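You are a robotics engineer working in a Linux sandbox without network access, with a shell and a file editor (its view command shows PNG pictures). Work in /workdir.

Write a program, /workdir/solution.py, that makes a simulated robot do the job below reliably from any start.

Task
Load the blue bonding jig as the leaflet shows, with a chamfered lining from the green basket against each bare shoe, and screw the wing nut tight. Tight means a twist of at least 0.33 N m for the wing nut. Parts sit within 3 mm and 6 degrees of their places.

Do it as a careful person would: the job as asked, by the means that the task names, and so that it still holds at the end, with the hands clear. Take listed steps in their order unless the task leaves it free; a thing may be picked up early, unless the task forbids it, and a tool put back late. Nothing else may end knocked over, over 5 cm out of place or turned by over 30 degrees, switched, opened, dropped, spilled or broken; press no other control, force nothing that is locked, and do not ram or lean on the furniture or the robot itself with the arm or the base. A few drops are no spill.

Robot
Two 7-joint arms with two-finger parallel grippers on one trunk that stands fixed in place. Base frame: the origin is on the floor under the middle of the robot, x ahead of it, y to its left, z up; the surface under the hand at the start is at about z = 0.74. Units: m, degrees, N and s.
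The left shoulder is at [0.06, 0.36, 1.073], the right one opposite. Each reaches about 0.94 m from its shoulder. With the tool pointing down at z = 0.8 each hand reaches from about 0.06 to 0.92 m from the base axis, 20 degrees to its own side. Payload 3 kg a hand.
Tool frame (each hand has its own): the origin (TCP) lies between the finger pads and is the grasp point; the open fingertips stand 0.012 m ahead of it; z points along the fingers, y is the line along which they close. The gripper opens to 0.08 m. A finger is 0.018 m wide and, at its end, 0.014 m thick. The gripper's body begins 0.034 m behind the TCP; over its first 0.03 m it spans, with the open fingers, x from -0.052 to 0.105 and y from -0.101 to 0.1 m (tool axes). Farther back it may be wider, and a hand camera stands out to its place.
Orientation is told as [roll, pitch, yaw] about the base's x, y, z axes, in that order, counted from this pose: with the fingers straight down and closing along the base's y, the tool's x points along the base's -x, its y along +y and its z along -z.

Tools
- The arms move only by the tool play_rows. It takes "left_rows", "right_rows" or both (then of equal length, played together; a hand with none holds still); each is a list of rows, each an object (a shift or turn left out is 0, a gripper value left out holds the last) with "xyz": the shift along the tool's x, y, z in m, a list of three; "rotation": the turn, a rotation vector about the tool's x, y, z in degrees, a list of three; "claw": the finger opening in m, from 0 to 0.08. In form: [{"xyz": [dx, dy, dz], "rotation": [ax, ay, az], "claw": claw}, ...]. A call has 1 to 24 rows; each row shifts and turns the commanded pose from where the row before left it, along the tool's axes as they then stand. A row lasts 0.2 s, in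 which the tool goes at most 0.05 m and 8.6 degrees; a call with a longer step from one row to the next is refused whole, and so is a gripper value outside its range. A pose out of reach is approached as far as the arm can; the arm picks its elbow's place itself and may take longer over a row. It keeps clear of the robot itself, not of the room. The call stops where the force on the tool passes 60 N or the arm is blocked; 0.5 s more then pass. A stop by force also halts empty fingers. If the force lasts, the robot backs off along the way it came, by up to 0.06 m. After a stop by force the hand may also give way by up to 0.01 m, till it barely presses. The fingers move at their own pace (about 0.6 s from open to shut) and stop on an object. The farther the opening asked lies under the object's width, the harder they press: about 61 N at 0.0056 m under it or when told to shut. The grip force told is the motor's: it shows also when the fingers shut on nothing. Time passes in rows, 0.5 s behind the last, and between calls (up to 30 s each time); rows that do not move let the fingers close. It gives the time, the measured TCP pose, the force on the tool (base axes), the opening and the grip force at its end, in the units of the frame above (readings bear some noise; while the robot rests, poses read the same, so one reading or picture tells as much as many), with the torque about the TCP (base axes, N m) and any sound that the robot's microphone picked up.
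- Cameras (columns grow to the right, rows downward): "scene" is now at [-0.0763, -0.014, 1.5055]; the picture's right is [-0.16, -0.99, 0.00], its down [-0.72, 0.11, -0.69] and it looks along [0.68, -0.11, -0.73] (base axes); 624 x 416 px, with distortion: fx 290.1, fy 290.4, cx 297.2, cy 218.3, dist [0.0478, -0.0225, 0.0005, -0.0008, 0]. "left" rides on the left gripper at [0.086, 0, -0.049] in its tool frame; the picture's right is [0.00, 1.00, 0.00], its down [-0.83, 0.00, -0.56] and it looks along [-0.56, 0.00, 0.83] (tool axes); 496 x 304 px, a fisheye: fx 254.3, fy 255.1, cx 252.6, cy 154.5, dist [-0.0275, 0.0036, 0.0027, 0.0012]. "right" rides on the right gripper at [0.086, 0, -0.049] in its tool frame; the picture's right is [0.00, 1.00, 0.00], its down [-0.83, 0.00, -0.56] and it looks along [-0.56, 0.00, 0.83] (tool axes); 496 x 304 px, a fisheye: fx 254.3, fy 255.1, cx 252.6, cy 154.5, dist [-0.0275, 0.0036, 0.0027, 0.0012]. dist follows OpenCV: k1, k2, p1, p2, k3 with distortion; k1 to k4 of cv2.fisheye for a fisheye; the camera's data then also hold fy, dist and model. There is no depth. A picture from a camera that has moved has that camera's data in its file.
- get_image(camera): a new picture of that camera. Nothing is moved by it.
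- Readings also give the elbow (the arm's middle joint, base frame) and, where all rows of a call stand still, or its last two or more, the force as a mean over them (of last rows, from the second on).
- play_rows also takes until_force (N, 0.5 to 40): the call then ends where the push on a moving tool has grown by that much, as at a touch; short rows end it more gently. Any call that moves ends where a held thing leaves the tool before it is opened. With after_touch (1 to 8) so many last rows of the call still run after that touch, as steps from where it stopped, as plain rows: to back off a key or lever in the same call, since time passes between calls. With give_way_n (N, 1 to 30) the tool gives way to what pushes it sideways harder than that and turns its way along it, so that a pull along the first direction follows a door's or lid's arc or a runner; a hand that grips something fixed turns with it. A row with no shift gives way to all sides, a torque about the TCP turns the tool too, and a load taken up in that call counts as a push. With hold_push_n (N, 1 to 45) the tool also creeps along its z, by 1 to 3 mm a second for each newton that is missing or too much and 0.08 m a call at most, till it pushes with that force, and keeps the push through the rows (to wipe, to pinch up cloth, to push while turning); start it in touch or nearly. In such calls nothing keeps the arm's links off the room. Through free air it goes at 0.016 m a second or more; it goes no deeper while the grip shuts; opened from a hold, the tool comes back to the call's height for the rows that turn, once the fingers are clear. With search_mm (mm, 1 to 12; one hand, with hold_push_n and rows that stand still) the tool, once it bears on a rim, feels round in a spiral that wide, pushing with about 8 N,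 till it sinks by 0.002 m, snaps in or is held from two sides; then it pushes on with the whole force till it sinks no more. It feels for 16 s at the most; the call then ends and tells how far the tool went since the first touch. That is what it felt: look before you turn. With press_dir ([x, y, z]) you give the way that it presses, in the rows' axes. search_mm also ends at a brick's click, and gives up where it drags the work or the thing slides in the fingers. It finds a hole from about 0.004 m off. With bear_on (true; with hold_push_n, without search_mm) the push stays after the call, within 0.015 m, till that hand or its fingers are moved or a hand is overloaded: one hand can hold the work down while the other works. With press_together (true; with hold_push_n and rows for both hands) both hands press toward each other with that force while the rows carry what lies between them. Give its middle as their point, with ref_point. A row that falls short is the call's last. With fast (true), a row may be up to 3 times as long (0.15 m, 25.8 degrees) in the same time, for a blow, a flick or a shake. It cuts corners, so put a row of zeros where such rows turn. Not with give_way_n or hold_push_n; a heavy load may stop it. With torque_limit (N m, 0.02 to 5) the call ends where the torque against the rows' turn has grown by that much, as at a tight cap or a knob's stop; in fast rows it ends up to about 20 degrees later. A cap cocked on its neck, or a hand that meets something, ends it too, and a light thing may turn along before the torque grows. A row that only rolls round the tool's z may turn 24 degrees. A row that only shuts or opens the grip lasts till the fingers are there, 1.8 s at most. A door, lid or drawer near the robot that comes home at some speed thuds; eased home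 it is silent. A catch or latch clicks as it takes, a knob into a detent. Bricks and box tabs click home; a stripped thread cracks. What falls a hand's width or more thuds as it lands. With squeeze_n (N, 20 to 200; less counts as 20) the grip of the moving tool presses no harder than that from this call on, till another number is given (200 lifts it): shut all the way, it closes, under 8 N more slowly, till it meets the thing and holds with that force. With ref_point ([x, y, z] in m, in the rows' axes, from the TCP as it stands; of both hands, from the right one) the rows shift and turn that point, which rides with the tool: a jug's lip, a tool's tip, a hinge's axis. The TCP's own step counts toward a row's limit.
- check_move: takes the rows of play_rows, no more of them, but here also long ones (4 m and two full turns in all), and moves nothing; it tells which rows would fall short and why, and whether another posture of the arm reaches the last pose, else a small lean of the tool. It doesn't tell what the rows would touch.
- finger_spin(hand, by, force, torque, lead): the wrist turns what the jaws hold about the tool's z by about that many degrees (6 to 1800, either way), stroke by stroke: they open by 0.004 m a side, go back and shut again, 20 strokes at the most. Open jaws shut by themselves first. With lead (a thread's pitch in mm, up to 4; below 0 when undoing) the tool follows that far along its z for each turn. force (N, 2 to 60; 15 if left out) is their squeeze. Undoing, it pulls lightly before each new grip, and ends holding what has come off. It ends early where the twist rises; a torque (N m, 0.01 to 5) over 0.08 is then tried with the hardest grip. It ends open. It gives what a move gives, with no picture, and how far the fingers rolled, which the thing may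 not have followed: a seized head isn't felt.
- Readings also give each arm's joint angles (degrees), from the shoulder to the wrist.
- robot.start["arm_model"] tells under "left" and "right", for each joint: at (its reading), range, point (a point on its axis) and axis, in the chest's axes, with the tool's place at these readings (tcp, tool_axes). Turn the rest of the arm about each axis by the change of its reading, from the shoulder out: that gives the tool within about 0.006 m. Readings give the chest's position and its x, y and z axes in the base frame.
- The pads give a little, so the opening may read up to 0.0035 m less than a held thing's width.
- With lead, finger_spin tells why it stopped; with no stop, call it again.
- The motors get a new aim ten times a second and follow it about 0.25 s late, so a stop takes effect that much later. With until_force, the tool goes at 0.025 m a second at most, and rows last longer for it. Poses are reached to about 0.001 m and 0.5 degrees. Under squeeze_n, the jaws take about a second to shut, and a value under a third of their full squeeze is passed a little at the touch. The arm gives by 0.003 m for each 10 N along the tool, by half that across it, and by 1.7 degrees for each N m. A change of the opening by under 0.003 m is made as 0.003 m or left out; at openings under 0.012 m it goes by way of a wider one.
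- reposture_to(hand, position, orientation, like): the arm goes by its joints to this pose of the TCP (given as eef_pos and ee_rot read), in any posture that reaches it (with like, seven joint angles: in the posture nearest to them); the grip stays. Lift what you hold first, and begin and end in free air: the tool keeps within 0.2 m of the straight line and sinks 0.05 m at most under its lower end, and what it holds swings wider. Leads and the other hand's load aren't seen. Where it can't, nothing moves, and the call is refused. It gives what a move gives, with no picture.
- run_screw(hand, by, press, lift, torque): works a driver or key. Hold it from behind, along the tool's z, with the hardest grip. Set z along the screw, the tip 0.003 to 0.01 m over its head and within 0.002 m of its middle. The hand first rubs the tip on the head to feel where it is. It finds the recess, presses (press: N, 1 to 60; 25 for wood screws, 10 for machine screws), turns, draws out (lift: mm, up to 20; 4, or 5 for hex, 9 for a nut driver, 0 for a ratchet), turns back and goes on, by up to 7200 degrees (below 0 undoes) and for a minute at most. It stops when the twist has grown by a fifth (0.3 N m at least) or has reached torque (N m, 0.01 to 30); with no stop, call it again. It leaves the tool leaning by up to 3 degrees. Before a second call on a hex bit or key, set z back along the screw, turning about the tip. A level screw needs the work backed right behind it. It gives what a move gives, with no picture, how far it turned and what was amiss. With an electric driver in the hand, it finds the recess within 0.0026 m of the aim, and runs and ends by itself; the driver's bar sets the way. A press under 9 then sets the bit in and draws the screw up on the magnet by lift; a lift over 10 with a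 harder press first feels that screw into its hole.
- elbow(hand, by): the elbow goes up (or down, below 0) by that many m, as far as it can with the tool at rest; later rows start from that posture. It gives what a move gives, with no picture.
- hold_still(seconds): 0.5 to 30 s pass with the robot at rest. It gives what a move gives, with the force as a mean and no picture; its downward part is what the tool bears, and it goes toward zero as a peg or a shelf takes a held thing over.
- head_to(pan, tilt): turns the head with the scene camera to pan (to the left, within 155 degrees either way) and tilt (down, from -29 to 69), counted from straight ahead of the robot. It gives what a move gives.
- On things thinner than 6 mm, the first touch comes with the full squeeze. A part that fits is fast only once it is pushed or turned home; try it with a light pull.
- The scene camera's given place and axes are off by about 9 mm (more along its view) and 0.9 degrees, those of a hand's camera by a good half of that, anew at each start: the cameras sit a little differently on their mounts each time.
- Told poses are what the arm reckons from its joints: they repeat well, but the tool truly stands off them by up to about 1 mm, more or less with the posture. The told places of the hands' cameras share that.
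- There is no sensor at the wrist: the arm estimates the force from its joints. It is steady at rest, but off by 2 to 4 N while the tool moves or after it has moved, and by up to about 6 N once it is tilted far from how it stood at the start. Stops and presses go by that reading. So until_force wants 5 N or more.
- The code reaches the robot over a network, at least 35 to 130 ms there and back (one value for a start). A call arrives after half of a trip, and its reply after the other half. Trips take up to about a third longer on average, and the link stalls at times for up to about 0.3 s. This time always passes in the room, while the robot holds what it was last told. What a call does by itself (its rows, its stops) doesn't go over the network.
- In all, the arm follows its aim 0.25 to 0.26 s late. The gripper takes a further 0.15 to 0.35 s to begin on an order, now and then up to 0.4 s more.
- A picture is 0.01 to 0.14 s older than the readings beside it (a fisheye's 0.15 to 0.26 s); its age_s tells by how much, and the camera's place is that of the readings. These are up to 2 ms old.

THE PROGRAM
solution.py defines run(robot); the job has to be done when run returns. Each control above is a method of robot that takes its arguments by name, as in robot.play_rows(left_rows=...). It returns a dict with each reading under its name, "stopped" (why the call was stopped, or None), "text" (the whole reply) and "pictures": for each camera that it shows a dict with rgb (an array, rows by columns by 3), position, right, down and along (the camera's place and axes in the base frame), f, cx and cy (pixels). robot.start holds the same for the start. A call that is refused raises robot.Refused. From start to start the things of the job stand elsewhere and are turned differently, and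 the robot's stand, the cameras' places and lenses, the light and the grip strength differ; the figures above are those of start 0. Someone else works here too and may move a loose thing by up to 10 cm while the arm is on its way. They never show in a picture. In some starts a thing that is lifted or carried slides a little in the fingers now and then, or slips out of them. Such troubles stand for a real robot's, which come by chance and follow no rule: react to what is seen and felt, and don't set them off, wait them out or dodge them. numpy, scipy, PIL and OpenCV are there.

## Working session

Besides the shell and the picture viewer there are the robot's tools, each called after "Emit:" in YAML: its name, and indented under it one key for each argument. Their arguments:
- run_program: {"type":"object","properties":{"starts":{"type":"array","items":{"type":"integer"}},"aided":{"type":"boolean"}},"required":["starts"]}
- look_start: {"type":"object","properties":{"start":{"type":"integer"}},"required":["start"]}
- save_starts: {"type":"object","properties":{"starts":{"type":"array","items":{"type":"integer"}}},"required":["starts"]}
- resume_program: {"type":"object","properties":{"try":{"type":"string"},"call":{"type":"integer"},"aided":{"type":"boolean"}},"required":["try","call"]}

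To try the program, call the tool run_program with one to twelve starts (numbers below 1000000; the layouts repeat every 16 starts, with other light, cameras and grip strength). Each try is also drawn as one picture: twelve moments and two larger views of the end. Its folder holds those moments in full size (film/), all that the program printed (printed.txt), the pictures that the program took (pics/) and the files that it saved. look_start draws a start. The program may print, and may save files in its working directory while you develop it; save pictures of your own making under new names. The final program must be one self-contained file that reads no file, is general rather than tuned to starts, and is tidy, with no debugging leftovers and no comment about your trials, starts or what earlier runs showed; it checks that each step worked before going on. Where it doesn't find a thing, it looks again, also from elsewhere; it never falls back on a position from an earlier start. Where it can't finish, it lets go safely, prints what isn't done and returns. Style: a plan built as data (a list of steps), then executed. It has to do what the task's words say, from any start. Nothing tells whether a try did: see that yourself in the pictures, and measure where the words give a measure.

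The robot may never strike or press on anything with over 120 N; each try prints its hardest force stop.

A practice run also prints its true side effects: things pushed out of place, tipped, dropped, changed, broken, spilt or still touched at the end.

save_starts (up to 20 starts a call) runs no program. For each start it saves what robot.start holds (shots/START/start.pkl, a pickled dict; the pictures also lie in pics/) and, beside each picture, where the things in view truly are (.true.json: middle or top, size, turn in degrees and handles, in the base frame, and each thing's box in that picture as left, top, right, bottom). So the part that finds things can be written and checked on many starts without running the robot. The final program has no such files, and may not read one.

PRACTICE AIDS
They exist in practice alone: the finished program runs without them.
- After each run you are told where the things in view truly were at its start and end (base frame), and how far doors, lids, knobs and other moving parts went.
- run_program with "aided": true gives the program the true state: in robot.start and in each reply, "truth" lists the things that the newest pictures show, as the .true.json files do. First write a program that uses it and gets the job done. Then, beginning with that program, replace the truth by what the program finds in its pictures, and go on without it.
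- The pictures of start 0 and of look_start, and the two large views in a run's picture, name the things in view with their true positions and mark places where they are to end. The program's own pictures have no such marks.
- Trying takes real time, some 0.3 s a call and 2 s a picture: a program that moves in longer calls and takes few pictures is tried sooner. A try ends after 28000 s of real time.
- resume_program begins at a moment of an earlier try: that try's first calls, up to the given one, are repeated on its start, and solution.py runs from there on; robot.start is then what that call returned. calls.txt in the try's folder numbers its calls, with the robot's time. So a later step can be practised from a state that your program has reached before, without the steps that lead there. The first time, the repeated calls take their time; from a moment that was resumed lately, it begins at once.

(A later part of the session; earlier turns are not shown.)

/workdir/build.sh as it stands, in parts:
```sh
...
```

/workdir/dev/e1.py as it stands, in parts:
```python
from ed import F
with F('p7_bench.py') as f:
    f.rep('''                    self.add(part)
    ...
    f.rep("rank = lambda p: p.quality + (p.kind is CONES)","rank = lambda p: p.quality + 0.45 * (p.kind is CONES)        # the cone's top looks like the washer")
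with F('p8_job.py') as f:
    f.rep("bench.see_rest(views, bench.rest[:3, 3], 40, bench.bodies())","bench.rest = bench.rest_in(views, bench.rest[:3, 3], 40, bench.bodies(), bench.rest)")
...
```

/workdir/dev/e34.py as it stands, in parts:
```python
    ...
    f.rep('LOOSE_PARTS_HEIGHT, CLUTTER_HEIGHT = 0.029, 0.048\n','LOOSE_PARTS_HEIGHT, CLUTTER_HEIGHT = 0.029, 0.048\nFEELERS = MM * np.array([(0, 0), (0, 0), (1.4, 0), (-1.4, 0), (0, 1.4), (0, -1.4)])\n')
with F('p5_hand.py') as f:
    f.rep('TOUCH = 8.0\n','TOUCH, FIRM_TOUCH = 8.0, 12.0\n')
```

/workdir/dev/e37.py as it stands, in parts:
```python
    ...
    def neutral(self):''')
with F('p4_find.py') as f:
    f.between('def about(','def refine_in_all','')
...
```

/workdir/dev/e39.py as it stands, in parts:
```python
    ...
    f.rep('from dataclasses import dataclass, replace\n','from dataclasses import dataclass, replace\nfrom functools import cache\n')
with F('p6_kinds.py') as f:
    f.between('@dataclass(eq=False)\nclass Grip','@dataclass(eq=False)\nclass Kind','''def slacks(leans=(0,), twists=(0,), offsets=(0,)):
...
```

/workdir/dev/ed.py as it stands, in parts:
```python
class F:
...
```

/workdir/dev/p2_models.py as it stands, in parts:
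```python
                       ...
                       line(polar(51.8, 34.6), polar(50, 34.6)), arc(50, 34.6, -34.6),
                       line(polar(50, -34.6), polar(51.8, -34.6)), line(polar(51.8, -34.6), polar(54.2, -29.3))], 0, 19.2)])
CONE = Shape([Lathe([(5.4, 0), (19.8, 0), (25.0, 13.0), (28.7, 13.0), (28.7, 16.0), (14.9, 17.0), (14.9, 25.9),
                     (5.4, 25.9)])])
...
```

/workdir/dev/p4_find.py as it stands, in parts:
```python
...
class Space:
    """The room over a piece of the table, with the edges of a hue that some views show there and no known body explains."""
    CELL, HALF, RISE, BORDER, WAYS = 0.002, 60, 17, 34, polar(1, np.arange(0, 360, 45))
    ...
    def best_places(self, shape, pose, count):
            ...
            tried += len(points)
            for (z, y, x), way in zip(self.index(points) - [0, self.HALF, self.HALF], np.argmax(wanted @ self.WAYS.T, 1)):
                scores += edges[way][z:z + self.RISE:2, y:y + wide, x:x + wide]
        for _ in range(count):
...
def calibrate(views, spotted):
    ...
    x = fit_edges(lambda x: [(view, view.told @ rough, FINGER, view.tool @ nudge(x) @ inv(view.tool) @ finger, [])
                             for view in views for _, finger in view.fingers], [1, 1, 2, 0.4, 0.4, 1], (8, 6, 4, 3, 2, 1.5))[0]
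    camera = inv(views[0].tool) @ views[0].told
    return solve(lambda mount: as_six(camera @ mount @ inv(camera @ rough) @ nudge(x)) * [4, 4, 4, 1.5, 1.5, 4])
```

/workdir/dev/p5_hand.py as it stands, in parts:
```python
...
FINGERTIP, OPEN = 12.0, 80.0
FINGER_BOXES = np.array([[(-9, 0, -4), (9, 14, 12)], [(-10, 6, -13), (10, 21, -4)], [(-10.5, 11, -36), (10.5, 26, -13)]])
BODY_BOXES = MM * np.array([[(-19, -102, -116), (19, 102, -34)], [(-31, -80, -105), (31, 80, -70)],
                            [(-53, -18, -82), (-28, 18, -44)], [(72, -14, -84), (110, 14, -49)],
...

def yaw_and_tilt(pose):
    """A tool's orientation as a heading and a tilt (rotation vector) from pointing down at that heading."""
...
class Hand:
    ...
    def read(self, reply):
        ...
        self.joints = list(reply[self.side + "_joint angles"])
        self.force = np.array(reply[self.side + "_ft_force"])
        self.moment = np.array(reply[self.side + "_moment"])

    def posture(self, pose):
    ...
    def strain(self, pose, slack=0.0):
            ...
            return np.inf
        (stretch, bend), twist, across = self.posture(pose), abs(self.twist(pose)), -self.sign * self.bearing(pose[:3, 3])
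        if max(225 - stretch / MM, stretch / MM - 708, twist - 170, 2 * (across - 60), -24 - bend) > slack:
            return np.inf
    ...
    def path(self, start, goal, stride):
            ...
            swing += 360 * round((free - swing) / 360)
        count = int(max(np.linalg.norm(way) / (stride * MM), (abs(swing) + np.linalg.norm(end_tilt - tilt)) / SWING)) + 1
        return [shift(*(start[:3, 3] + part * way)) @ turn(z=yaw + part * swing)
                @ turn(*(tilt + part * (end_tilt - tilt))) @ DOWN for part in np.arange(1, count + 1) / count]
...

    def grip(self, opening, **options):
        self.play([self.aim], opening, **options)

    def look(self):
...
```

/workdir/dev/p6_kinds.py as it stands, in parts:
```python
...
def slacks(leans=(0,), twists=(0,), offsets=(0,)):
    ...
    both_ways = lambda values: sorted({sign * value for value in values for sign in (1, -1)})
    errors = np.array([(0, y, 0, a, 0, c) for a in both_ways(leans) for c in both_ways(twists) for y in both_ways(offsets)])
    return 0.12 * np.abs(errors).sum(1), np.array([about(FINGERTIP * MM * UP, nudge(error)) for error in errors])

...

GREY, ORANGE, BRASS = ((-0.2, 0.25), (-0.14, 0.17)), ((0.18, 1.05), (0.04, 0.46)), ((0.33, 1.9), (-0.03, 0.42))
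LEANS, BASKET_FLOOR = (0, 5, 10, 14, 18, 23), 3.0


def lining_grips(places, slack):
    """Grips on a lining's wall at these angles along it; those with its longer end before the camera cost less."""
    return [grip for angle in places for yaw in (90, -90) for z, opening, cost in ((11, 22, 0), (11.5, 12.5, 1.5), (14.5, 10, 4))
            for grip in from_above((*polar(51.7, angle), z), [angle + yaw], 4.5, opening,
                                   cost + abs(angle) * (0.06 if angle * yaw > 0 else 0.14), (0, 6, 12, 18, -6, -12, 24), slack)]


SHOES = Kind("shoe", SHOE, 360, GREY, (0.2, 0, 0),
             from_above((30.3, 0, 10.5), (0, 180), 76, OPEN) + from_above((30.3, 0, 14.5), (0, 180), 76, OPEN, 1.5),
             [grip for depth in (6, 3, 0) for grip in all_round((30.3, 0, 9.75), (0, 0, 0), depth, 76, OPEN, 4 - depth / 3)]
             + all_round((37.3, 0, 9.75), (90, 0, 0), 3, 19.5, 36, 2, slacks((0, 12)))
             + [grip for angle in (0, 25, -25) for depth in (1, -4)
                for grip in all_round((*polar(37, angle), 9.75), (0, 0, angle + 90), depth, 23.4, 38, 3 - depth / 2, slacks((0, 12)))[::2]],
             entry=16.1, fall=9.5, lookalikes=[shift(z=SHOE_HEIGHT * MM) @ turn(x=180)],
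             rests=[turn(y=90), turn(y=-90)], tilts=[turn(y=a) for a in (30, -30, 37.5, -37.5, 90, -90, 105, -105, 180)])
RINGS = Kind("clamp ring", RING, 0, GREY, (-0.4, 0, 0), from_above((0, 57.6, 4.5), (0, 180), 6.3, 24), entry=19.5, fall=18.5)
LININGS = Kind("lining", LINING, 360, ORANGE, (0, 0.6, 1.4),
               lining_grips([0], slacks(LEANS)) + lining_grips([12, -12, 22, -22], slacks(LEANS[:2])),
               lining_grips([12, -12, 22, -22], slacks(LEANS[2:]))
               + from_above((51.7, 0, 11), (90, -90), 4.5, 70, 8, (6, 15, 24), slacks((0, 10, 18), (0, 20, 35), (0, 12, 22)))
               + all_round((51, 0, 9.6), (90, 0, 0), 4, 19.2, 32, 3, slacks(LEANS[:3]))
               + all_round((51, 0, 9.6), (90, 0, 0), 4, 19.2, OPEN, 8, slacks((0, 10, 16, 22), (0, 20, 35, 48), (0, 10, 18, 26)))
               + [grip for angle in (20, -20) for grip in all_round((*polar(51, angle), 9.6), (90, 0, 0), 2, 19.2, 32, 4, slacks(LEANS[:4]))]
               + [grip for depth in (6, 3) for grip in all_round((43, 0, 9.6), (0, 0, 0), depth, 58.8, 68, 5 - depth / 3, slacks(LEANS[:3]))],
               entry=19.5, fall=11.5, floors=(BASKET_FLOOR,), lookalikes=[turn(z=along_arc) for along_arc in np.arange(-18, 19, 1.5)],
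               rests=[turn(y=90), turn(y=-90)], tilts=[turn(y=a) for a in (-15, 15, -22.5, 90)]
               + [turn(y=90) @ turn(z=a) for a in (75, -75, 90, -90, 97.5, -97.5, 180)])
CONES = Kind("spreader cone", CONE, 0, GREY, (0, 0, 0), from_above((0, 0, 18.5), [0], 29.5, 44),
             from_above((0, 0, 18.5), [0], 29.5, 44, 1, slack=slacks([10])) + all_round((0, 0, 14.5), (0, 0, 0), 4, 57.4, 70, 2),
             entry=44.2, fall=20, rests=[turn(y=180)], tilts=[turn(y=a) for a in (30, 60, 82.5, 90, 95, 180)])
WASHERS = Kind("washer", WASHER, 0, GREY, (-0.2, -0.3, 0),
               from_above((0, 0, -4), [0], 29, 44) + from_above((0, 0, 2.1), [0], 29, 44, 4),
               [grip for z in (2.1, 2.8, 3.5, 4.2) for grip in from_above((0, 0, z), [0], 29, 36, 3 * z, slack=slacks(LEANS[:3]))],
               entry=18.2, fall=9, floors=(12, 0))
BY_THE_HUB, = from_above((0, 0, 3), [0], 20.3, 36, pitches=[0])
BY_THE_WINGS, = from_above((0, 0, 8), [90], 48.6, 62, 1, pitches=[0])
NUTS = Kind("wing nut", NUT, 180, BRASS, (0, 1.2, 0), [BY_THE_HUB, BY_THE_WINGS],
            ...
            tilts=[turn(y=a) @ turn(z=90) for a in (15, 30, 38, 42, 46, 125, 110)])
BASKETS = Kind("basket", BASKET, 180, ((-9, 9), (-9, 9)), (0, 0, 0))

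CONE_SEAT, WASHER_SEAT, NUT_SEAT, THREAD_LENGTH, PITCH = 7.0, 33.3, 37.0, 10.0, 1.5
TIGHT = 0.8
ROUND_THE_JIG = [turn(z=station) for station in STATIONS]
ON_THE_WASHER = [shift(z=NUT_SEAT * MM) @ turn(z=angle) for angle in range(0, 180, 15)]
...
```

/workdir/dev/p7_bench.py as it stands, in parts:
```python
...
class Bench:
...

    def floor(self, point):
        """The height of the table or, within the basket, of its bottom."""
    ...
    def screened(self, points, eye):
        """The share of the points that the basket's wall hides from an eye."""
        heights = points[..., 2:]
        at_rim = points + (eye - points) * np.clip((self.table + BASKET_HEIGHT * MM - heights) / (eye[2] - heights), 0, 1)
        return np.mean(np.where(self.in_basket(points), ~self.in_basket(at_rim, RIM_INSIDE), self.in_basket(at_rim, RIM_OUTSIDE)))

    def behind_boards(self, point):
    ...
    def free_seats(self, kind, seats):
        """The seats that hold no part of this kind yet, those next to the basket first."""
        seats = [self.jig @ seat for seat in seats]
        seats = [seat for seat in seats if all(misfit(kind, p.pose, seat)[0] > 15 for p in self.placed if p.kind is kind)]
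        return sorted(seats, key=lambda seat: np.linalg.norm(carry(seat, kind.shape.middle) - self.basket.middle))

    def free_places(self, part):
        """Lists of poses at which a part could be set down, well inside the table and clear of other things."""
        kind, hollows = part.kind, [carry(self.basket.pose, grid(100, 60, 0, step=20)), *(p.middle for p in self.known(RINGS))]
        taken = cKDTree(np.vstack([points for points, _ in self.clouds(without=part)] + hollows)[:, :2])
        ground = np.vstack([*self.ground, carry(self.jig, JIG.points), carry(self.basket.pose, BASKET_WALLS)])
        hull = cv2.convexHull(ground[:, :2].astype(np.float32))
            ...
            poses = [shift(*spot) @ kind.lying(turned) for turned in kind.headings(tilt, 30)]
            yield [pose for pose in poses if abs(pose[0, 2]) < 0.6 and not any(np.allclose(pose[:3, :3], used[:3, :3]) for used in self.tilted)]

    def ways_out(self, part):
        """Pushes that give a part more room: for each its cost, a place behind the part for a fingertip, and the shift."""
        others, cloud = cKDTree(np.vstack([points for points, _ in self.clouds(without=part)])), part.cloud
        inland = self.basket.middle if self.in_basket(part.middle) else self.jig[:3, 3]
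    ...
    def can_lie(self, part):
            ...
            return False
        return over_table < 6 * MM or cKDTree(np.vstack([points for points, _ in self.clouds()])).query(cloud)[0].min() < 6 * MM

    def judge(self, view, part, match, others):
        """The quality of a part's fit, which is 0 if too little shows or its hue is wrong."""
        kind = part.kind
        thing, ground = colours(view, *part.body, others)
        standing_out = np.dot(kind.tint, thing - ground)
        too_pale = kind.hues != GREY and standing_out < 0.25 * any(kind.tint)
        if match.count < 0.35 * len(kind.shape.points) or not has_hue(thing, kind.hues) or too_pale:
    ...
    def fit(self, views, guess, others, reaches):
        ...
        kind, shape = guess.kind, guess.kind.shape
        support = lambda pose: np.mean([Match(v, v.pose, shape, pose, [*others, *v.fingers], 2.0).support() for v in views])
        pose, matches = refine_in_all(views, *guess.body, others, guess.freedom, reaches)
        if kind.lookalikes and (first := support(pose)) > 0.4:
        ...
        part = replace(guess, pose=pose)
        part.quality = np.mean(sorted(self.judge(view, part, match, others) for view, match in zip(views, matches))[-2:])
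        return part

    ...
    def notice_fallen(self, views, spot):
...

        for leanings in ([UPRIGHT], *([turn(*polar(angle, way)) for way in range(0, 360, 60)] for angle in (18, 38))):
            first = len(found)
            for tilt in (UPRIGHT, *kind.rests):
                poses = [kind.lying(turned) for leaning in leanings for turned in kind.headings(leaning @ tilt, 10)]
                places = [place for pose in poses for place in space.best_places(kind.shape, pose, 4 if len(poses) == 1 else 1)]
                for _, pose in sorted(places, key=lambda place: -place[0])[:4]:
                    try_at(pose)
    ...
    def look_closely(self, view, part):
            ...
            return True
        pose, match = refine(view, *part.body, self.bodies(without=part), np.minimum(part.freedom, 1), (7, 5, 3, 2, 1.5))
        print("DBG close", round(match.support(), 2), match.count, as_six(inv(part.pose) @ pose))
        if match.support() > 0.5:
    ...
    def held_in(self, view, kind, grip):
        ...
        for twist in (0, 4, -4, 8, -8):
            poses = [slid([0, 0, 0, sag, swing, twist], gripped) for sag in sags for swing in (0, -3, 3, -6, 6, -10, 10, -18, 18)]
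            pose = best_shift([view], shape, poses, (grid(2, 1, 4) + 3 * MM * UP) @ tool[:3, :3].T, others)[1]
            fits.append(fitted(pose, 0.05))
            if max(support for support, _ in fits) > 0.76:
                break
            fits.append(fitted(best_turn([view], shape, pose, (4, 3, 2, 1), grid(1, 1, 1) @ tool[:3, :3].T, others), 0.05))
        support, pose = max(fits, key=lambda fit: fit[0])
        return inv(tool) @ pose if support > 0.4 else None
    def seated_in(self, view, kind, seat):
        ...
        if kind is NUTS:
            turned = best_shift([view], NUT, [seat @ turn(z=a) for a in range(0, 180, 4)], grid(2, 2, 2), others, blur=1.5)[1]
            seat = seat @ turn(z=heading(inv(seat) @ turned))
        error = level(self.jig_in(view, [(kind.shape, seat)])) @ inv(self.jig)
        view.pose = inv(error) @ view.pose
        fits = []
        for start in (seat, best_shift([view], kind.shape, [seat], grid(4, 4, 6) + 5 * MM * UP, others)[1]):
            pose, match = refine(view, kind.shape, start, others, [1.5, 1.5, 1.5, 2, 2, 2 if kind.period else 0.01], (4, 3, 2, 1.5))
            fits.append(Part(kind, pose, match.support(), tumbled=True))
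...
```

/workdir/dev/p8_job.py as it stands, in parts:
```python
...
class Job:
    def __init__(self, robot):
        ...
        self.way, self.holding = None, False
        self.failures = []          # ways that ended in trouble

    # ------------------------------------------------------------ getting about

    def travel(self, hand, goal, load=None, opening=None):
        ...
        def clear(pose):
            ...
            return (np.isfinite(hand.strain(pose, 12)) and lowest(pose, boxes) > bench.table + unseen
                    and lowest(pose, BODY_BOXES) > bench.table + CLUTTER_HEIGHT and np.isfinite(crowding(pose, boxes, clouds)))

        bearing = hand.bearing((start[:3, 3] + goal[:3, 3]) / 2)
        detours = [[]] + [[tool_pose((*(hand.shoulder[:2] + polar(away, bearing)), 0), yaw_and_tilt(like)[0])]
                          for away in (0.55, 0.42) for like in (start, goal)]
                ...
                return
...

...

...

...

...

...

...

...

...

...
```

```bash
cd /workdir && ./final.sh >/dev/null 2>&1; cp solution.py /tmp/old_solution.py; cd dev && cat > e47.py <<'EOF'
from ed import F
with F('p2_models.py') as f:
    f.rep("""                       line(polar(50, -34.6), polar(51.8, -34.6)), line(polar(51.8, -34.6), polar(54.2, -29.3))], 0, 19.2)])""",
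"""                       line(polar(50, -34.6), polar(51.8, -34.6)), line(polar(51.8, -34.6), polar(54.2, -29.3))],
                      0, 19.2)])""")
with F('p4_find.py') as f:
    f.rep('''"""The room over a piece of the table, with the edges of a hue that some views show there and no known body explains."""''',
          '''"""The room over a piece of the table, with the edges of a hue that views show there and no known body explains."""''')
    f.rep("""            for (z, y, x), way in zip(self.index(points) - [0, self.HALF, self.HALF], np.argmax(wanted @ self.WAYS.T, 1)):
""", """            cells = self.index(points) - [0, self.HALF, self.HALF]
            for (z, y, x), way in zip(cells, np.argmax(wanted @ self.WAYS.T, 1)):
""")
    f.rep("""                             for view in views for _, finger in view.fingers], [1, 1, 2, 0.4, 0.4, 1], (8, 6, 4, 3, 2, 1.5))[0]
""", """                             for view in views for _, finger in view.fingers],
                  [1, 1, 2, 0.4, 0.4, 1], (8, 6, 4, 3, 2, 1.5))[0]
""")
with F('p5_hand.py') as f:
    f.rep("""FINGER_BOXES = np.array([[(-9, 0, -4), (9, 14, 12)], [(-10, 6, -13), (10, 21, -4)], [(-10.5, 11, -36), (10.5, 26, -13)]])""",
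"""FINGER_BOXES = np.array([[(-9, 0, -4), (9, 14, 12)], [(-10, 6, -13), (10, 21, -4)],
                         [(-10.5, 11, -36), (10.5, 26, -13)]])""")
    f.rep("""        (stretch, bend), twist, across = self.posture(pose), abs(self.twist(pose)), -self.sign * self.bearing(pose[:3, 3])
""", """        stretch, bend = self.posture(pose)
        twist, across = abs(self.twist(pose)), -self.sign * self.bearing(pose[:3, 3])
""")
    f.rep("""        count = int(max(np.linalg.norm(way) / (stride * MM), (abs(swing) + np.linalg.norm(end_tilt - tilt)) / SWING)) + 1
""", """        turning = abs(swing) + np.linalg.norm(end_tilt - tilt)
        count = int(max(np.linalg.norm(way) / (stride * MM), turning / SWING)) + 1
""")
    f.rep("""        self.force = np.array(reply[self.side + "_ft_force"])
        self.moment = np.array(reply[self.side + "_moment"])
""", """        self.force = np.array(reply[self.side + "_ft_force"]); self.moment = np.array(reply[self.side + "_moment"])  # print("DBG
""")
    f.rep("""    def grip(self, opening, **options):
        self.play([self.aim], opening, **options)
""", """    def grip(self, opening):
        self.play([self.aim], opening)
""")
with F('p6_kinds.py') as f:
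    f.rep("""    errors = np.array([(0, y, 0, a, 0, c) for a in both_ways(leans) for c in both_ways(twists) for y in both_ways(offsets)])
""", """    errors = np.array([(0, y, 0, a, 0, c) for a, c, y in itertools.product(*map(both_ways, (leans, twists, offsets)))])
""")
    f.between("GREY, ORANGE, BRASS =", "BASKETS = Kind(", '''GREY, ORANGE, BRASS = ((-0.2, 0.25), (-0.14, 0.17)), ((0.18, 1.05), (0.04, 0.46)), ((0.33, 1.9), (-0.03, 0.42))
LEANS, BASKET_FLOOR = (0, 5, 10, 14, 18, 23), 3.0
BY_THE_HUB, = from_above((0, 0, 3), [0], 20.3, 36, pitches=[0])
BY_THE_WINGS, = from_above((0, 0, 8), [90], 48.6, 62, 1, pitches=[0])


def shoes():
    low, high = (from_above((30.3, 0, z), (0, 180), 76, OPEN, cost) for z, cost in ((10.5, 0), (14.5, 1.5)))
    by_the_ends = [grip for depth in (6, 3, 0)
                   for grip in all_round((30.3, 0, 9.75), (0, 0, 0), depth, 76, OPEN, 4 - depth / 3)]
    by_the_faces = all_round((37.3, 0, 9.75), (90, 0, 0), 3, 19.5, 36, 2, slacks((0, 12)))
    across = [grip for angle in (0, 25, -25) for depth in (1, -4)
              for grip in all_round((*polar(37, angle), 9.75), (0, 0, angle + 90), depth, 23.4, 38, 3 - depth / 2,
                                    slacks((0, 12)))[::2]]
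    return Kind("shoe", SHOE, 360, GREY, (0.2, 0, 0), low + high, by_the_ends + by_the_faces + across,
                entry=16.1, fall=9.5, lookalikes=[shift(z=SHOE_HEIGHT * MM) @ turn(x=180)],
                rests=[turn(y=90), turn(y=-90)],
                tilts=[turn(y=a) for a in (30, -30, 37.5, -37.5, 90, -90, 105, -105, 180)])


def by_the_wall(places, leans):
    """Grips on a lining's wall at these angles along it; those with its longer end before the camera cost less."""
    return [grip for angle in places for yaw in (90, -90)
            for z, opening, cost in ((11, 22, 0), (11.5, 12.5, 1.5), (14.5, 10, 4))
            for grip in from_above((*polar(51.7, angle), z), [angle + yaw], 4.5, opening,
                                   cost + abs(angle) * (0.06 if angle * yaw > 0 else 0.14),
                                   (0, 6, 12, 18, -6, -12, 24), slacks(leans))]


def linings():
    ends, edgewise = (12, -12, 22, -22), (90, 0, 0)
    loosely_by_the_wall = from_above((51.7, 0, 11), (90, -90), 4.5, 70, 8, (6, 15, 24),
                                     slacks((0, 10, 18), (0, 20, 35), (0, 12, 22)))
    by_the_edges = all_round((51, 0, 9.6), edgewise, 4, 19.2, 32, 3, slacks(LEANS[:3]))
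    loosely_by_the_edges = all_round((51, 0, 9.6), edgewise, 4, 19.2, OPEN, 8,
                                     slacks((0, 10, 16, 22), (0, 20, 35, 48), (0, 10, 18, 26)))
    near_an_end = [grip for angle in (20, -20)
                   for grip in all_round((*polar(51, angle), 9.6), edgewise, 2, 19.2, 32, 4, slacks(LEANS[:4]))]
    by_the_ends = [grip for depth in (6, 3)
                   for grip in all_round((43, 0, 9.6), (0, 0, 0), depth, 58.8, 68, 5 - depth / 3, slacks(LEANS[:3]))]
    return Kind("lining", LINING, 360, ORANGE, (0, 0.6, 1.4), by_the_wall([0], LEANS) + by_the_wall(ends, LEANS[:2]),
                by_the_wall(ends, LEANS[2:]) + loosely_by_the_wall + by_the_edges + loosely_by_the_edges + near_an_end
                + by_the_ends, entry=19.5, fall=11.5, floors=(BASKET_FLOOR,),
                lookalikes=[turn(z=along_arc) for along_arc in np.arange(-18, 19, 1.5)],
                rests=[turn(y=90), turn(y=-90)],
                tilts=[turn(y=a) for a in (-15, 15, -22.5, 90)]
                + [turn(y=90) @ turn(z=a) for a in (75, -75, 90, -90, 97.5, -97.5, 180)])


def cones():
    leaning = from_above((0, 0, 18.5), [0], 29.5, 44, 1, slack=slacks([10]))
    by_the_flange = all_round((0, 0, 14.5), (0, 0, 0), 4, 57.4, 70, 2)
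    return Kind("spreader cone", CONE, 0, GREY, (0, 0, 0), from_above((0, 0, 18.5), [0], 29.5, 44),
                leaning + by_the_flange, entry=44.2, fall=20, rests=[turn(y=180)],
                tilts=[turn(y=a) for a in (30, 60, 82.5, 90, 95, 180)])


def washers():
    on_its_rest, on_the_table = from_above((0, 0, -4), [0], 29, 44), from_above((0, 0, 2.1), [0], 29, 44, 4)
    by_the_tips = [grip for z in (2.1, 2.8, 3.5, 4.2)
                   for grip in from_above((0, 0, z), [0], 29, 36, 3 * z, slack=slacks(LEANS[:3]))]
    return Kind("washer", WASHER, 0, GREY, (-0.2, -0.3, 0), on_its_rest + on_the_table, by_the_tips,
                entry=18.2, fall=9, floors=(12, 0))


def nuts():
    by_the_hub, by_a_wing = from_above((0, 0, 3), [0], 20.3, 36), from_above((19, 0, 15), (0, 180), 3.8, 18, 4)
    by_the_wings = [grip for y in (0, 4, -4) for grip in from_above((0, y, 8), [90], 48.6, 58, 1 + abs(y) / 2)]
    by_the_wing_tips = all_round((0, 0, 14), (0, 0, 90), 3.5, 48.6, 60, 4, slacks(LEANS[:2]), (0, 5, -5))
    by_the_faces = all_round((0, 0, 5.15), (90, 0, 0), -2, 10.3, 20, 6)
    return Kind("wing nut", NUT, 180, BRASS, (0, 1.2, 0), [BY_THE_HUB, BY_THE_WINGS],
                by_the_hub + by_a_wing + by_the_wings + by_the_wing_tips + by_the_faces, entry=14.2, fall=8,
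                rests=[turn(y=a) @ turn(z=b) for a, b in ((125, 90), (90, 70), (90, 110))],
                tilts=[turn(y=a) @ turn(z=90) for a in (15, 30, 38, 42, 46, 125, 110)])


SHOES, LININGS, CONES, WASHERS, NUTS = shoes(), linings(), cones(), washers(), nuts()
RINGS = Kind("clamp ring", RING, 0, GREY, (-0.4, 0, 0), from_above((0, 57.6, 4.5), (0, 180), 6.3, 24),
             entry=19.5, fall=18.5)
''')
    f.rep("TIGHT = 0.8\n", "JAMMED, TIGHT = 0.5, 1.25           # N m as the arm reads it, which may be some 0.5 N m off\n")
with F('p7_bench.py') as f:
    f.rep("""        heights = points[..., 2:]
        at_rim = points + (eye - points) * np.clip((self.table + BASKET_HEIGHT * MM - heights) / (eye[2] - heights), 0, 1)
        return np.mean(np.where(self.in_basket(points), ~self.in_basket(at_rim, RIM_INSIDE), self.in_basket(at_rim, RIM_OUTSIDE)))
""", """        heights, rim = points[..., 2:], self.table + BASKET_HEIGHT * MM
        at_rim = points + (eye - points) * np.clip((rim - heights) / (eye[2] - heights), 0, 1)
        return np.mean(np.where(self.in_basket(points), ~self.in_basket(at_rim, RIM_INSIDE),
                                self.in_basket(at_rim, RIM_OUTSIDE)))
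""")
    f.rep("""        seats = [self.jig @ seat for seat in seats]
        seats = [seat for seat in seats if all(misfit(kind, p.pose, seat)[0] > 15 for p in self.placed if p.kind is kind)]
""", """        taken = [part.pose for part in self.placed if part.kind is kind]
        seats = [seat for seat in self.jig @ seats if all(misfit(kind, pose, seat)[0] > 15 for pose in taken)]
""")
    f.rep("""        kind, hollows = part.kind, [carry(self.basket.pose, grid(100, 60, 0, step=20)), *(p.middle for p in self.known(RINGS))]
        taken = cKDTree(np.vstack([points for points, _ in self.clouds(without=part)] + hollows)[:, :2])
""", """        kind = part.kind
        hollows = [carry(self.basket.pose, grid(100, 60, 0, step=20)), *(ring.middle for ring in self.known(RINGS))]
        taken = cKDTree(np.vstack([self.solids(without=part), *hollows])[:, :2])
""")
    f.rep("""    def floor(self, point):""", """    def solids(self, without=None):
        return np.vstack([points for points, _ in self.clouds(without)])

    def floor(self, point):""")
    f.rep("""            yield [pose for pose in poses if abs(pose[0, 2]) < 0.6 and not any(np.allclose(pose[:3, :3], used[:3, :3]) for used in self.tilted)]
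""", """            yield [pose for pose in poses if abs(pose[0, 2]) < 0.6
                   and not any(np.allclose(pose[:3, :3], used[:3, :3]) for used in self.tilted)]
""")
    f.rep('''"""Pushes that give a part more room: for each its cost, a place behind the part for a fingertip, and the shift."""
        others, cloud = cKDTree(np.vstack([points for points, _ in self.clouds(without=part)])), part.cloud''',
          '''"""Pushes that give a part more room: for each its cost, a place behind it for a fingertip, and the shift."""
        others, cloud = cKDTree(self.solids(without=part)), part.cloud''')
    f.rep("""        return over_table < 6 * MM or cKDTree(np.vstack([points for points, _ in self.clouds()])).query(cloud)[0].min() < 6 * MM
""", """        return over_table < 6 * MM or cKDTree(self.solids()).query(cloud)[0].min() < 6 * MM
""")
    f.rep("""        support = lambda pose: np.mean([Match(v, v.pose, shape, pose, [*others, *v.fingers], 2.0).support() for v in views])
        pose, matches""", """
        def support(pose):
            return np.mean([Match(v, v.pose, shape, pose, [*others, *v.fingers], 2.0).support() for v in views])

        pose, matches""")
    f.rep("""        part.quality = np.mean(sorted(self.judge(view, part, match, others) for view, match in zip(views, matches))[-2:])
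""", """        qualities = [self.judge(view, part, match, others) for view, match in zip(views, matches)]
        part.quality = np.mean(sorted(qualities)[-2:])
""")
    f.rep("""        for leanings in ([UPRIGHT], *([turn(*polar(angle, way)) for way in range(0, 360, 60)] for angle in (18, 38))):
""", """        for leanings in ([UPRIGHT], *([turn(*polar(angle, way)) for way in range(0, 360, 60)] for angle in (18, 38))):
""")
    f.rep("""                places = [place for pose in poses for place in space.best_places(kind.shape, pose, 4 if len(poses) == 1 else 1)]
""", """                count = 4 if len(poses) == 1 else 1
                places = [place for pose in poses for place in space.best_places(kind.shape, pose, count)]
""")
    f.rep("""        pose, match = refine(view, *part.body, self.bodies(without=part), np.minimum(part.freedom, 1), (7, 5, 3, 2, 1.5))
""", """        others, freedom = self.bodies(without=part), np.minimum(part.freedom, 1)
        pose, match = refine(view, *part.body, others, freedom, (7, 5, 3, 2, 1.5))
""")
    f.rep("""            poses = [slid([0, 0, 0, sag, swing, twist], gripped) for sag in sags for swing in (0, -3, 3, -6, 6, -10, 10, -18, 18)]
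""", """            poses = [slid([0, 0, 0, sag, swing, twist], gripped)
                     for sag in sags for swing in (0, -3, 3, -6, 6, -10, 10, -18, 18)]
""")
    f.rep("""            fits.append(fitted(best_turn([view], shape, pose, (4, 3, 2, 1), grid(1, 1, 1) @ tool[:3, :3].T, others), 0.05))
""", """            pose = best_turn([view], shape, pose, (4, 3, 2, 1), grid(1, 1, 1) @ tool[:3, :3].T, others)
            fits.append(fitted(pose, 0.05))
""")
    f.rep("""            turned = best_shift([view], NUT, [seat @ turn(z=a) for a in range(0, 180, 4)], grid(2, 2, 2), others, blur=1.5)[1]
""", """            poses = [seat @ turn(z=angle) for angle in range(0, 180, 4)]
            turned = best_shift([view], NUT, poses, grid(2, 2, 2), others, blur=1.5)[1]
""")
    f.rep("""        fits = []
        for start in (seat,""", """        fits, freedom = [], [1.5, 1.5, 1.5, 2, 2, 2 if kind.period else 0.01]
        for start in (seat,""")
    f.rep("""others, [1.5, 1.5, 1.5, 2, 2, 2 if kind.period else 0.01], (4, 3, 2, 1.5))""", """others, freedom, (4, 3, 2, 1.5))""")
with F('p8_job.py') as f:
    f.rep("""                    and lowest(pose, BODY_BOXES) > bench.table + CLUTTER_HEIGHT and np.isfinite(crowding(pose, boxes, clouds)))
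""", """                    and lowest(pose, BODY_BOXES) > bench.table + CLUTTER_HEIGHT
                    and np.isfinite(crowding(pose, boxes, clouds)))
""")
    f.rep("""        for detour, height in itertools.product(detours, bench.table + np.arange(0.06 if load is None else 0.044, 0.33, 0.009)):
            stops = [raised(pose, max(height - pose[2, 3], 0) / MM) for pose in (start, *detour, goal)]
            if all(map(clear, stops)) and all(clear(p) for a, b in zip(stops, stops[1:]) for p in hand.path(a, b, 15)):
""", """        heights = bench.table + np.arange(0.06 if load is None else 0.044, 0.33, 0.009)
        for detour, height in itertools.product(detours, heights):
            stops = [raised(pose, max(height - pose[2, 3], 0) / MM) for pose in (start, *detour, goal)]
            if all(map(clear, stops)) and all(clear(p) for a, b in zip(stops, stops[1:]) for p in hand.path(a, b, 15)):
""")
    f.rep("""                hand.move(raised(hand.aim, max(self.bench.table + 0.27 - hand.aim[2, 3], 0) / MM), stride=LOADED_STRIDE)
""", """                hand.move(at_least(hand.aim, self.bench.table + 0.27), stride=LOADED_STRIDE)
""")
    f.rep("stops = [raised(pose, max(height - pose[2, 3], 0) / MM) for pose in", "stops = [at_least(pose, height) for pose in")
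    f.rep("""            hand.move(raised(hand.aim, max(self.bench.table + 0.11 - hand.aim[2, 3], 0.005) / MM), stride=NEAR_STRIDE)
""", """            hand.move(at_least(raised(hand.aim, 5), self.bench.table + 0.11), stride=NEAR_STRIDE)
""")
    f.between("""        poses = [(0.03 * abs(y)""", """
    # ------------------------------------------------------------ finding things""", """        bench, boxes, clouds = self.bench, hand_boxes(OPEN), self.bench.clouds(margin=15.0)

        def hindrance(pose):
            if lowest(pose, boxes) < bench.table + 0.088:
                return np.inf
            return crowding(pose, boxes, clouds) + 3 * bench.screened(target, (pose @ hand.camera)[:3, 3])

        poses = [(0.03 * abs(y) + 0.1 * abs(p) + hand.strain(pose), pose)
                 for y in (0, 25, -25, 50, -50) for p in (0, -10, -20, -30, -40) if pitch + p > -26
                 for pose in [hand.looking_at(target, distance, hand.bearing(target) + yaw + y, pitch + p)]]
        return cheapest(poses, hindrance)
""")
    f.rep("""        return [part for part in bench.known(kind) if bench.from_stud(part.cloud).min() < 0.065] or bench.known(kind)
""", """        return [part for part in bench.known(kind) if bench.from_stud(part.cloud).min() < 0.065] or bench.known(kind)
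""")
    f.rep("""                if not any(view.shows_well(spot) for view in views) and (view := self.look_at(spot, distance, yaw, 22)):
""", """                if not any(v.shows_well(spot) for v in views) and (view := self.look_at(spot, distance, yaw, 22)):
""")
    f.rep("""        if lean(part.pose) > 10 and min(gap(raised(grasp, by), hand_boxes(grip.opening), part.cloud) for by in (0, 6, 12)) < 0.5:
""", """        way_in = (gap(raised(grasp, by), hand_boxes(grip.opening), part.cloud) for by in (0, 6, 12))
        if lean(part.pose) > 10 and min(way_in) < 0.5:
""")
    f.rep('''"""The cost of putting a held part on the easiest of the seats, and that seat; the wrist is now at this twist."""''',
          '''"""The cost of putting a held part on the easiest seat, and that seat; the wrist is now at this twist."""''')
    f.rep("""        ends = [(cost + weight * abs(hand.twist(seat @ grip.pose) - twist), seat) for cost, seat in ends if np.isfinite(cost)]
""", """        ends = [(cost + weight * abs(hand.twist(seat @ grip.pose) - twist), seat)
                for cost, seat in ends if np.isfinite(cost)]
""")
    f.rep("""            grasps = [(hand.strain(grasp) + cost, (part, grasp)) for part in parts for pose in part.kind.spun(part.pose) @ grip.pose
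                      if pose[2, 2] < 0 for cost, grasp in zip(costs, pose @ motions)]
""", """            grasps = [(hand.strain(grasp) + cost, (part, grasp))
                      for part in parts for pose in part.kind.spun(part.pose) @ grip.pose if pose[2, 2] < 0
                      for cost, grasp in zip(costs, pose @ motions)]
""")
    f.rep("""                taking, taken = best_grasp(hand, grip) if any((seat @ grip.pose)[2, 2] < 0 for seat in seats) else (np.inf, None)
                if taken is None:
""", """                if all((seat @ grip.pose)[2, 2] >= 0 for seat in seats):
                    return np.inf
                taking, taken = best_grasp(hand, grip)
                if taken is None:
""")
    f.rep("""            cost, option = cheapest([(1.5 * (hand is not self.active) + 1.5 * (not hand.calibrated) + grip.cost, (hand, grip))
                                     for hand in self.hands for grip in grips], effort)
""", """            options = [(1.5 * (hand is not self.active) + 1.5 * (not hand.calibrated) + grip.cost, (hand, grip))
                       for hand in self.hands for grip in grips]
            option = cheapest(options, effort)[1]
""")
    f.rep('print("DBG choose", round(cost, 1), ', 'print("DBG choose", ')
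    f.rep("""            options += [(cost + 0.1 * (pitch + abs(roll)) + hand.strain(start) + 3 * (hand is not self.active), (hand, start, push))
                        for hand in self.hands]
""", """            cost += 0.1 * (pitch + abs(roll))
            options += [(cost + hand.strain(start) + 3 * (hand is not self.active), (hand, start, push))
                        for hand in self.hands]
""")
    f.rep("""            blocked = any(np.isinf(hand.strain(p, 8) + bench.table_cost(p, boxes)) or np.isinf(crowding(p, boxes, clouds)) for p in poses)
""", """            blocked = any(np.isinf(hand.strain(pose, 8) + bench.table_cost(pose, boxes))
                          or np.isinf(crowding(pose, boxes, clouds)) for pose in poses)
""")
    f.rep('''"""Bring a hand over a part that is still where it was seen; returns its way and whether that leads to the jig."""''',
          '''"""Bring a hand over a part that is still where it was seen; returns its way and if that leads to the jig."""''')
    f.rep('''"""Feel whether the part is still in the fingers; if not, it lies somewhere on the way since it was last felt."""''',
          '''"""Feel whether the part is still in the fingers; if not, it lies on the way since it was last felt."""''')
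    f.rep("""        self.travel(way.hand, raised(way.seat @ inv(way.held), height), load=carry(way.held, way.part.kind.shape.points))
""", """        load = carry(way.held, way.part.kind.shape.points)
        self.travel(way.hand, raised(way.seat @ inv(way.held), height), load)
""")
    f.rep('''"""Measure the held part against the jig and bring it just over its seat; returns the tool's seated pose."""''',
          '''"""Measure the held part against the jig and bring it just over its seat; returns the tool's seated pose."""''')
    f.rep('''"""Lower a held part onto its seat, trying again a little aside if it catches; returns the tool's seated pose."""''',
          '''"""Lower a held part onto its seat, again a little aside if it catches; returns the tool's seated pose."""''')
    f.rep('''"""Check, from more sides if in doubt, that a part sits on its seat; one that is seen off it counts as loose again."""''',
          '''"""Check, from more sides if in doubt, that a part sits on its seat; one seen off it counts as loose again."""''')
    f.rep("torque_limit=TIGHT / 2)", "torque_limit=JAMMED)")
    f.rep("""        stopped = hand.play([about(stud, turn(z=-angle)) @ raised(start, -PITCH * angle / 360)
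                             for angle in np.linspace(0, stroke, int(stroke / SWING) + 2)], torque_limit=JAMMED)
        print("DBG nut started", (hand.pose[2, 3] - seated) / MM, stopped, hand.force, hand.moment)
""", """        hand.play([about(stud, turn(z=-angle)) @ raised(start, -PITCH * angle / 360)
                   for angle in np.linspace(0, stroke, int(stroke / SWING) + 2)], torque_limit=JAMMED)
        print("DBG nut started", (hand.pose[2, 3] - seated) / MM, hand.force, hand.moment)
""")
    f.rep('''"""Turn the nut by its hub, half a turn a stroke, till the twist has risen twice at the seat."""''',
          '''"""Turn the nut, half a turn a stroke, till the twist has risen twice at the same place."""''')
    f.rep("""            if abs(hand.opening - BY_THE_HUB.width) > 3:
""", """            if not BY_THE_HUB.holds(hand.opening):
""")
    f.rep("""            height, stops = height - PITCH * stroke / 360, stops + 1 if stopped else 0
""", """            height -= PITCH * stroke / 360
            stops = 0 if not stopped else stops + 1 if stroke < 15 else 1
""")
    f.rep("""        part, (distance, angle) = bench.seated_in(hand.look(), NUTS, shift(*seat[:3, 3]) @ turn(z=heading(nut.pose)))
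""", """        part, (distance, _) = bench.seated_in(hand.look(), NUTS, seat)
""")
    f.rep("""as_six(inv(seat) @ part.pose), distance, angle)
        if height > 3""", """as_six(inv(seat) @ part.pose), distance)
        if height > 3""")
    f.rep("""            except (Trouble, self.robot.Refused) as trouble:
                print(f"Trouble: {trouble}.")
                troubled = True""", """            except self.troubles as trouble:
                print(f"Trouble: {trouble}.")
                troubled = True""")
    f.rep("""            except (Trouble, self.robot.Refused) as trouble:""", """            except self.troubles as trouble:""")
    f.rep("""        self.failures = []          # ways that ended in trouble
""", """        self.failures = []          # ways that ended in trouble
        self.troubles = Trouble, robot.Refused, ValueError, IndexError      # the last two: a fit with nothing to go by
""")
with F('p5_hand.py') as f:
    f.rep('''def yaw_and_tilt(pose):''', '''def at_least(pose, height):
    return shift(z=max(height - pose[2, 3], 0)) @ pose


def yaw_and_tilt(pose):''')
EOF
python e47.py && cd .. && ./final.sh && grep -n '.\{121,\}' solution.py; cat > /tmp/cmp.py <<'E'
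import sys; sys.path[:0]=['/tmp','/workdir']
import numpy as np, time
t=time.time(); import old_solution as o; print(time.time()-t); t=time.time(); import solution as n; print(time.time()-t)
for k in "SHOES RINGS LININGS CONES WASHERS NUTS".split():
    a,b=getattr(o,k),getattr(n,k)
    for f in ('grips','other_grips'):
        A,B=getattr(a,f),getattr(b,f); assert len(A)==len(B)
        for g,h in zip(A,B):
            assert np.allclose(g.pose,h.pose) and (g.width,g.opening,g.cost)==(h.width,h.opening,h.cost) and np.allclose(g.slack[0],h.slack[0]) and np.allclose(g.slack[1],h.slack[1]),(k,f)
    for f in 'period hues tint entry fall floors lookalikes rests tilts'.split():
        assert np.allclose(getattr(a,f),getattr(b,f)),(k,f)
print('same')
E
python /tmp/cmp.py
```

```text
unused {'WING'}
  2052  13021 106792 solution.py
5
960:    return [Grip(tool_pose((place + 6 * abs(np.sin(np.radians(pitch))) * UP) * MM, yaw, pitch) @ shift(z=-FINGERTIP * MM),
966:    return [Grip(nudge([*place, *rotation]) @ turn(z=yaw) @ turn(y=pitch) @ shift(aside * MM, 0, (depth - FINGERTIP) * MM),
1026:        return np.array([3, 3, 3, 4, 4, 4] if self.tumbled else [3, 3, 0.4, 0.01, 0.01, 4 if self.kind.period else 0.01])
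1221:        return [spot for spot in sorted(spots, key=lambda spot: np.linalg.norm(spot - place) + 0.1 * self.from_stud(spot))
1367:        """A part that is seen to lie on the bare floor, at just the tilt that it must have there; any other as it is."""
0.3968946933746338
0.20926499366760254
same
```

```bash
cd /workdir/dev && cat > e48.py <<'EOF'
from ed import F
with F('p6_kinds.py') as f:
    f.rep("""    return [Grip(tool_pose((place + 6 * abs(np.sin(np.radians(pitch))) * UP) * MM, yaw, pitch) @ shift(z=-FINGERTIP * MM),
                 width, opening, cost + 0.1 * abs(pitch), slack) for yaw in yaws for pitch in pitches]
""", """    tips = lambda pitch: (place + 6 * abs(np.sin(np.radians(pitch))) * UP) * MM
    return [Grip(tool_pose(tips(pitch), yaw, pitch) @ shift(z=-FINGERTIP * MM), width, opening,
                 cost + 0.1 * abs(pitch), slack) for yaw in yaws for pitch in pitches]
""")
    f.rep("""    return [Grip(nudge([*place, *rotation]) @ turn(z=yaw) @ turn(y=pitch) @ shift(aside * MM, 0, (depth - FINGERTIP) * MM),
                 width, opening, cost + abs(aside) / 4, slack)
""", """    frame = nudge([*place, *rotation])
    return [Grip(frame @ turn(z=yaw) @ turn(y=pitch) @ shift(aside * MM, 0, (depth - FINGERTIP) * MM),
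                 width, opening, cost + abs(aside) / 4, slack)
""")
    f.rep("""        return np.array([3, 3, 3, 4, 4, 4] if self.tumbled else [3, 3, 0.4, 0.01, 0.01, 4 if self.kind.period else 0.01])
""", """        spin = 4 if self.kind.period else 0.01
        return np.array([3, 3, 3, 4, 4, 4] if self.tumbled else [3, 3, 0.4, 0.01, 0.01, spin])
""")
with F('p7_bench.py') as f:
    f.rep("""        return [spot for spot in sorted(spots, key=lambda spot: np.linalg.norm(spot - place) + 0.1 * self.from_stud(spot))
                if self.from_stud(spot) < 0.55 and not self.behind_boards(spot)]
""", """        spots = sorted(spots, key=lambda spot: np.linalg.norm(spot - place) + 0.1 * self.from_stud(spot))
        return [spot for spot in spots if self.from_stud(spot) < 0.55 and not self.behind_boards(spot)]
""")
    f.rep('''A part that is seen to lie on the bare floor, at just the tilt that it must have there; any other as it is.''',
          '''A part that is seen on the bare floor, at just the tilt that it must have there; any other as it is.''')
EOF
python e48.py && cd .. && ./final.sh && ./build.sh t3
```

```text
unused {'WING'}
  2055  13033 106866 solution.py
0
unused {'WING'}
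```

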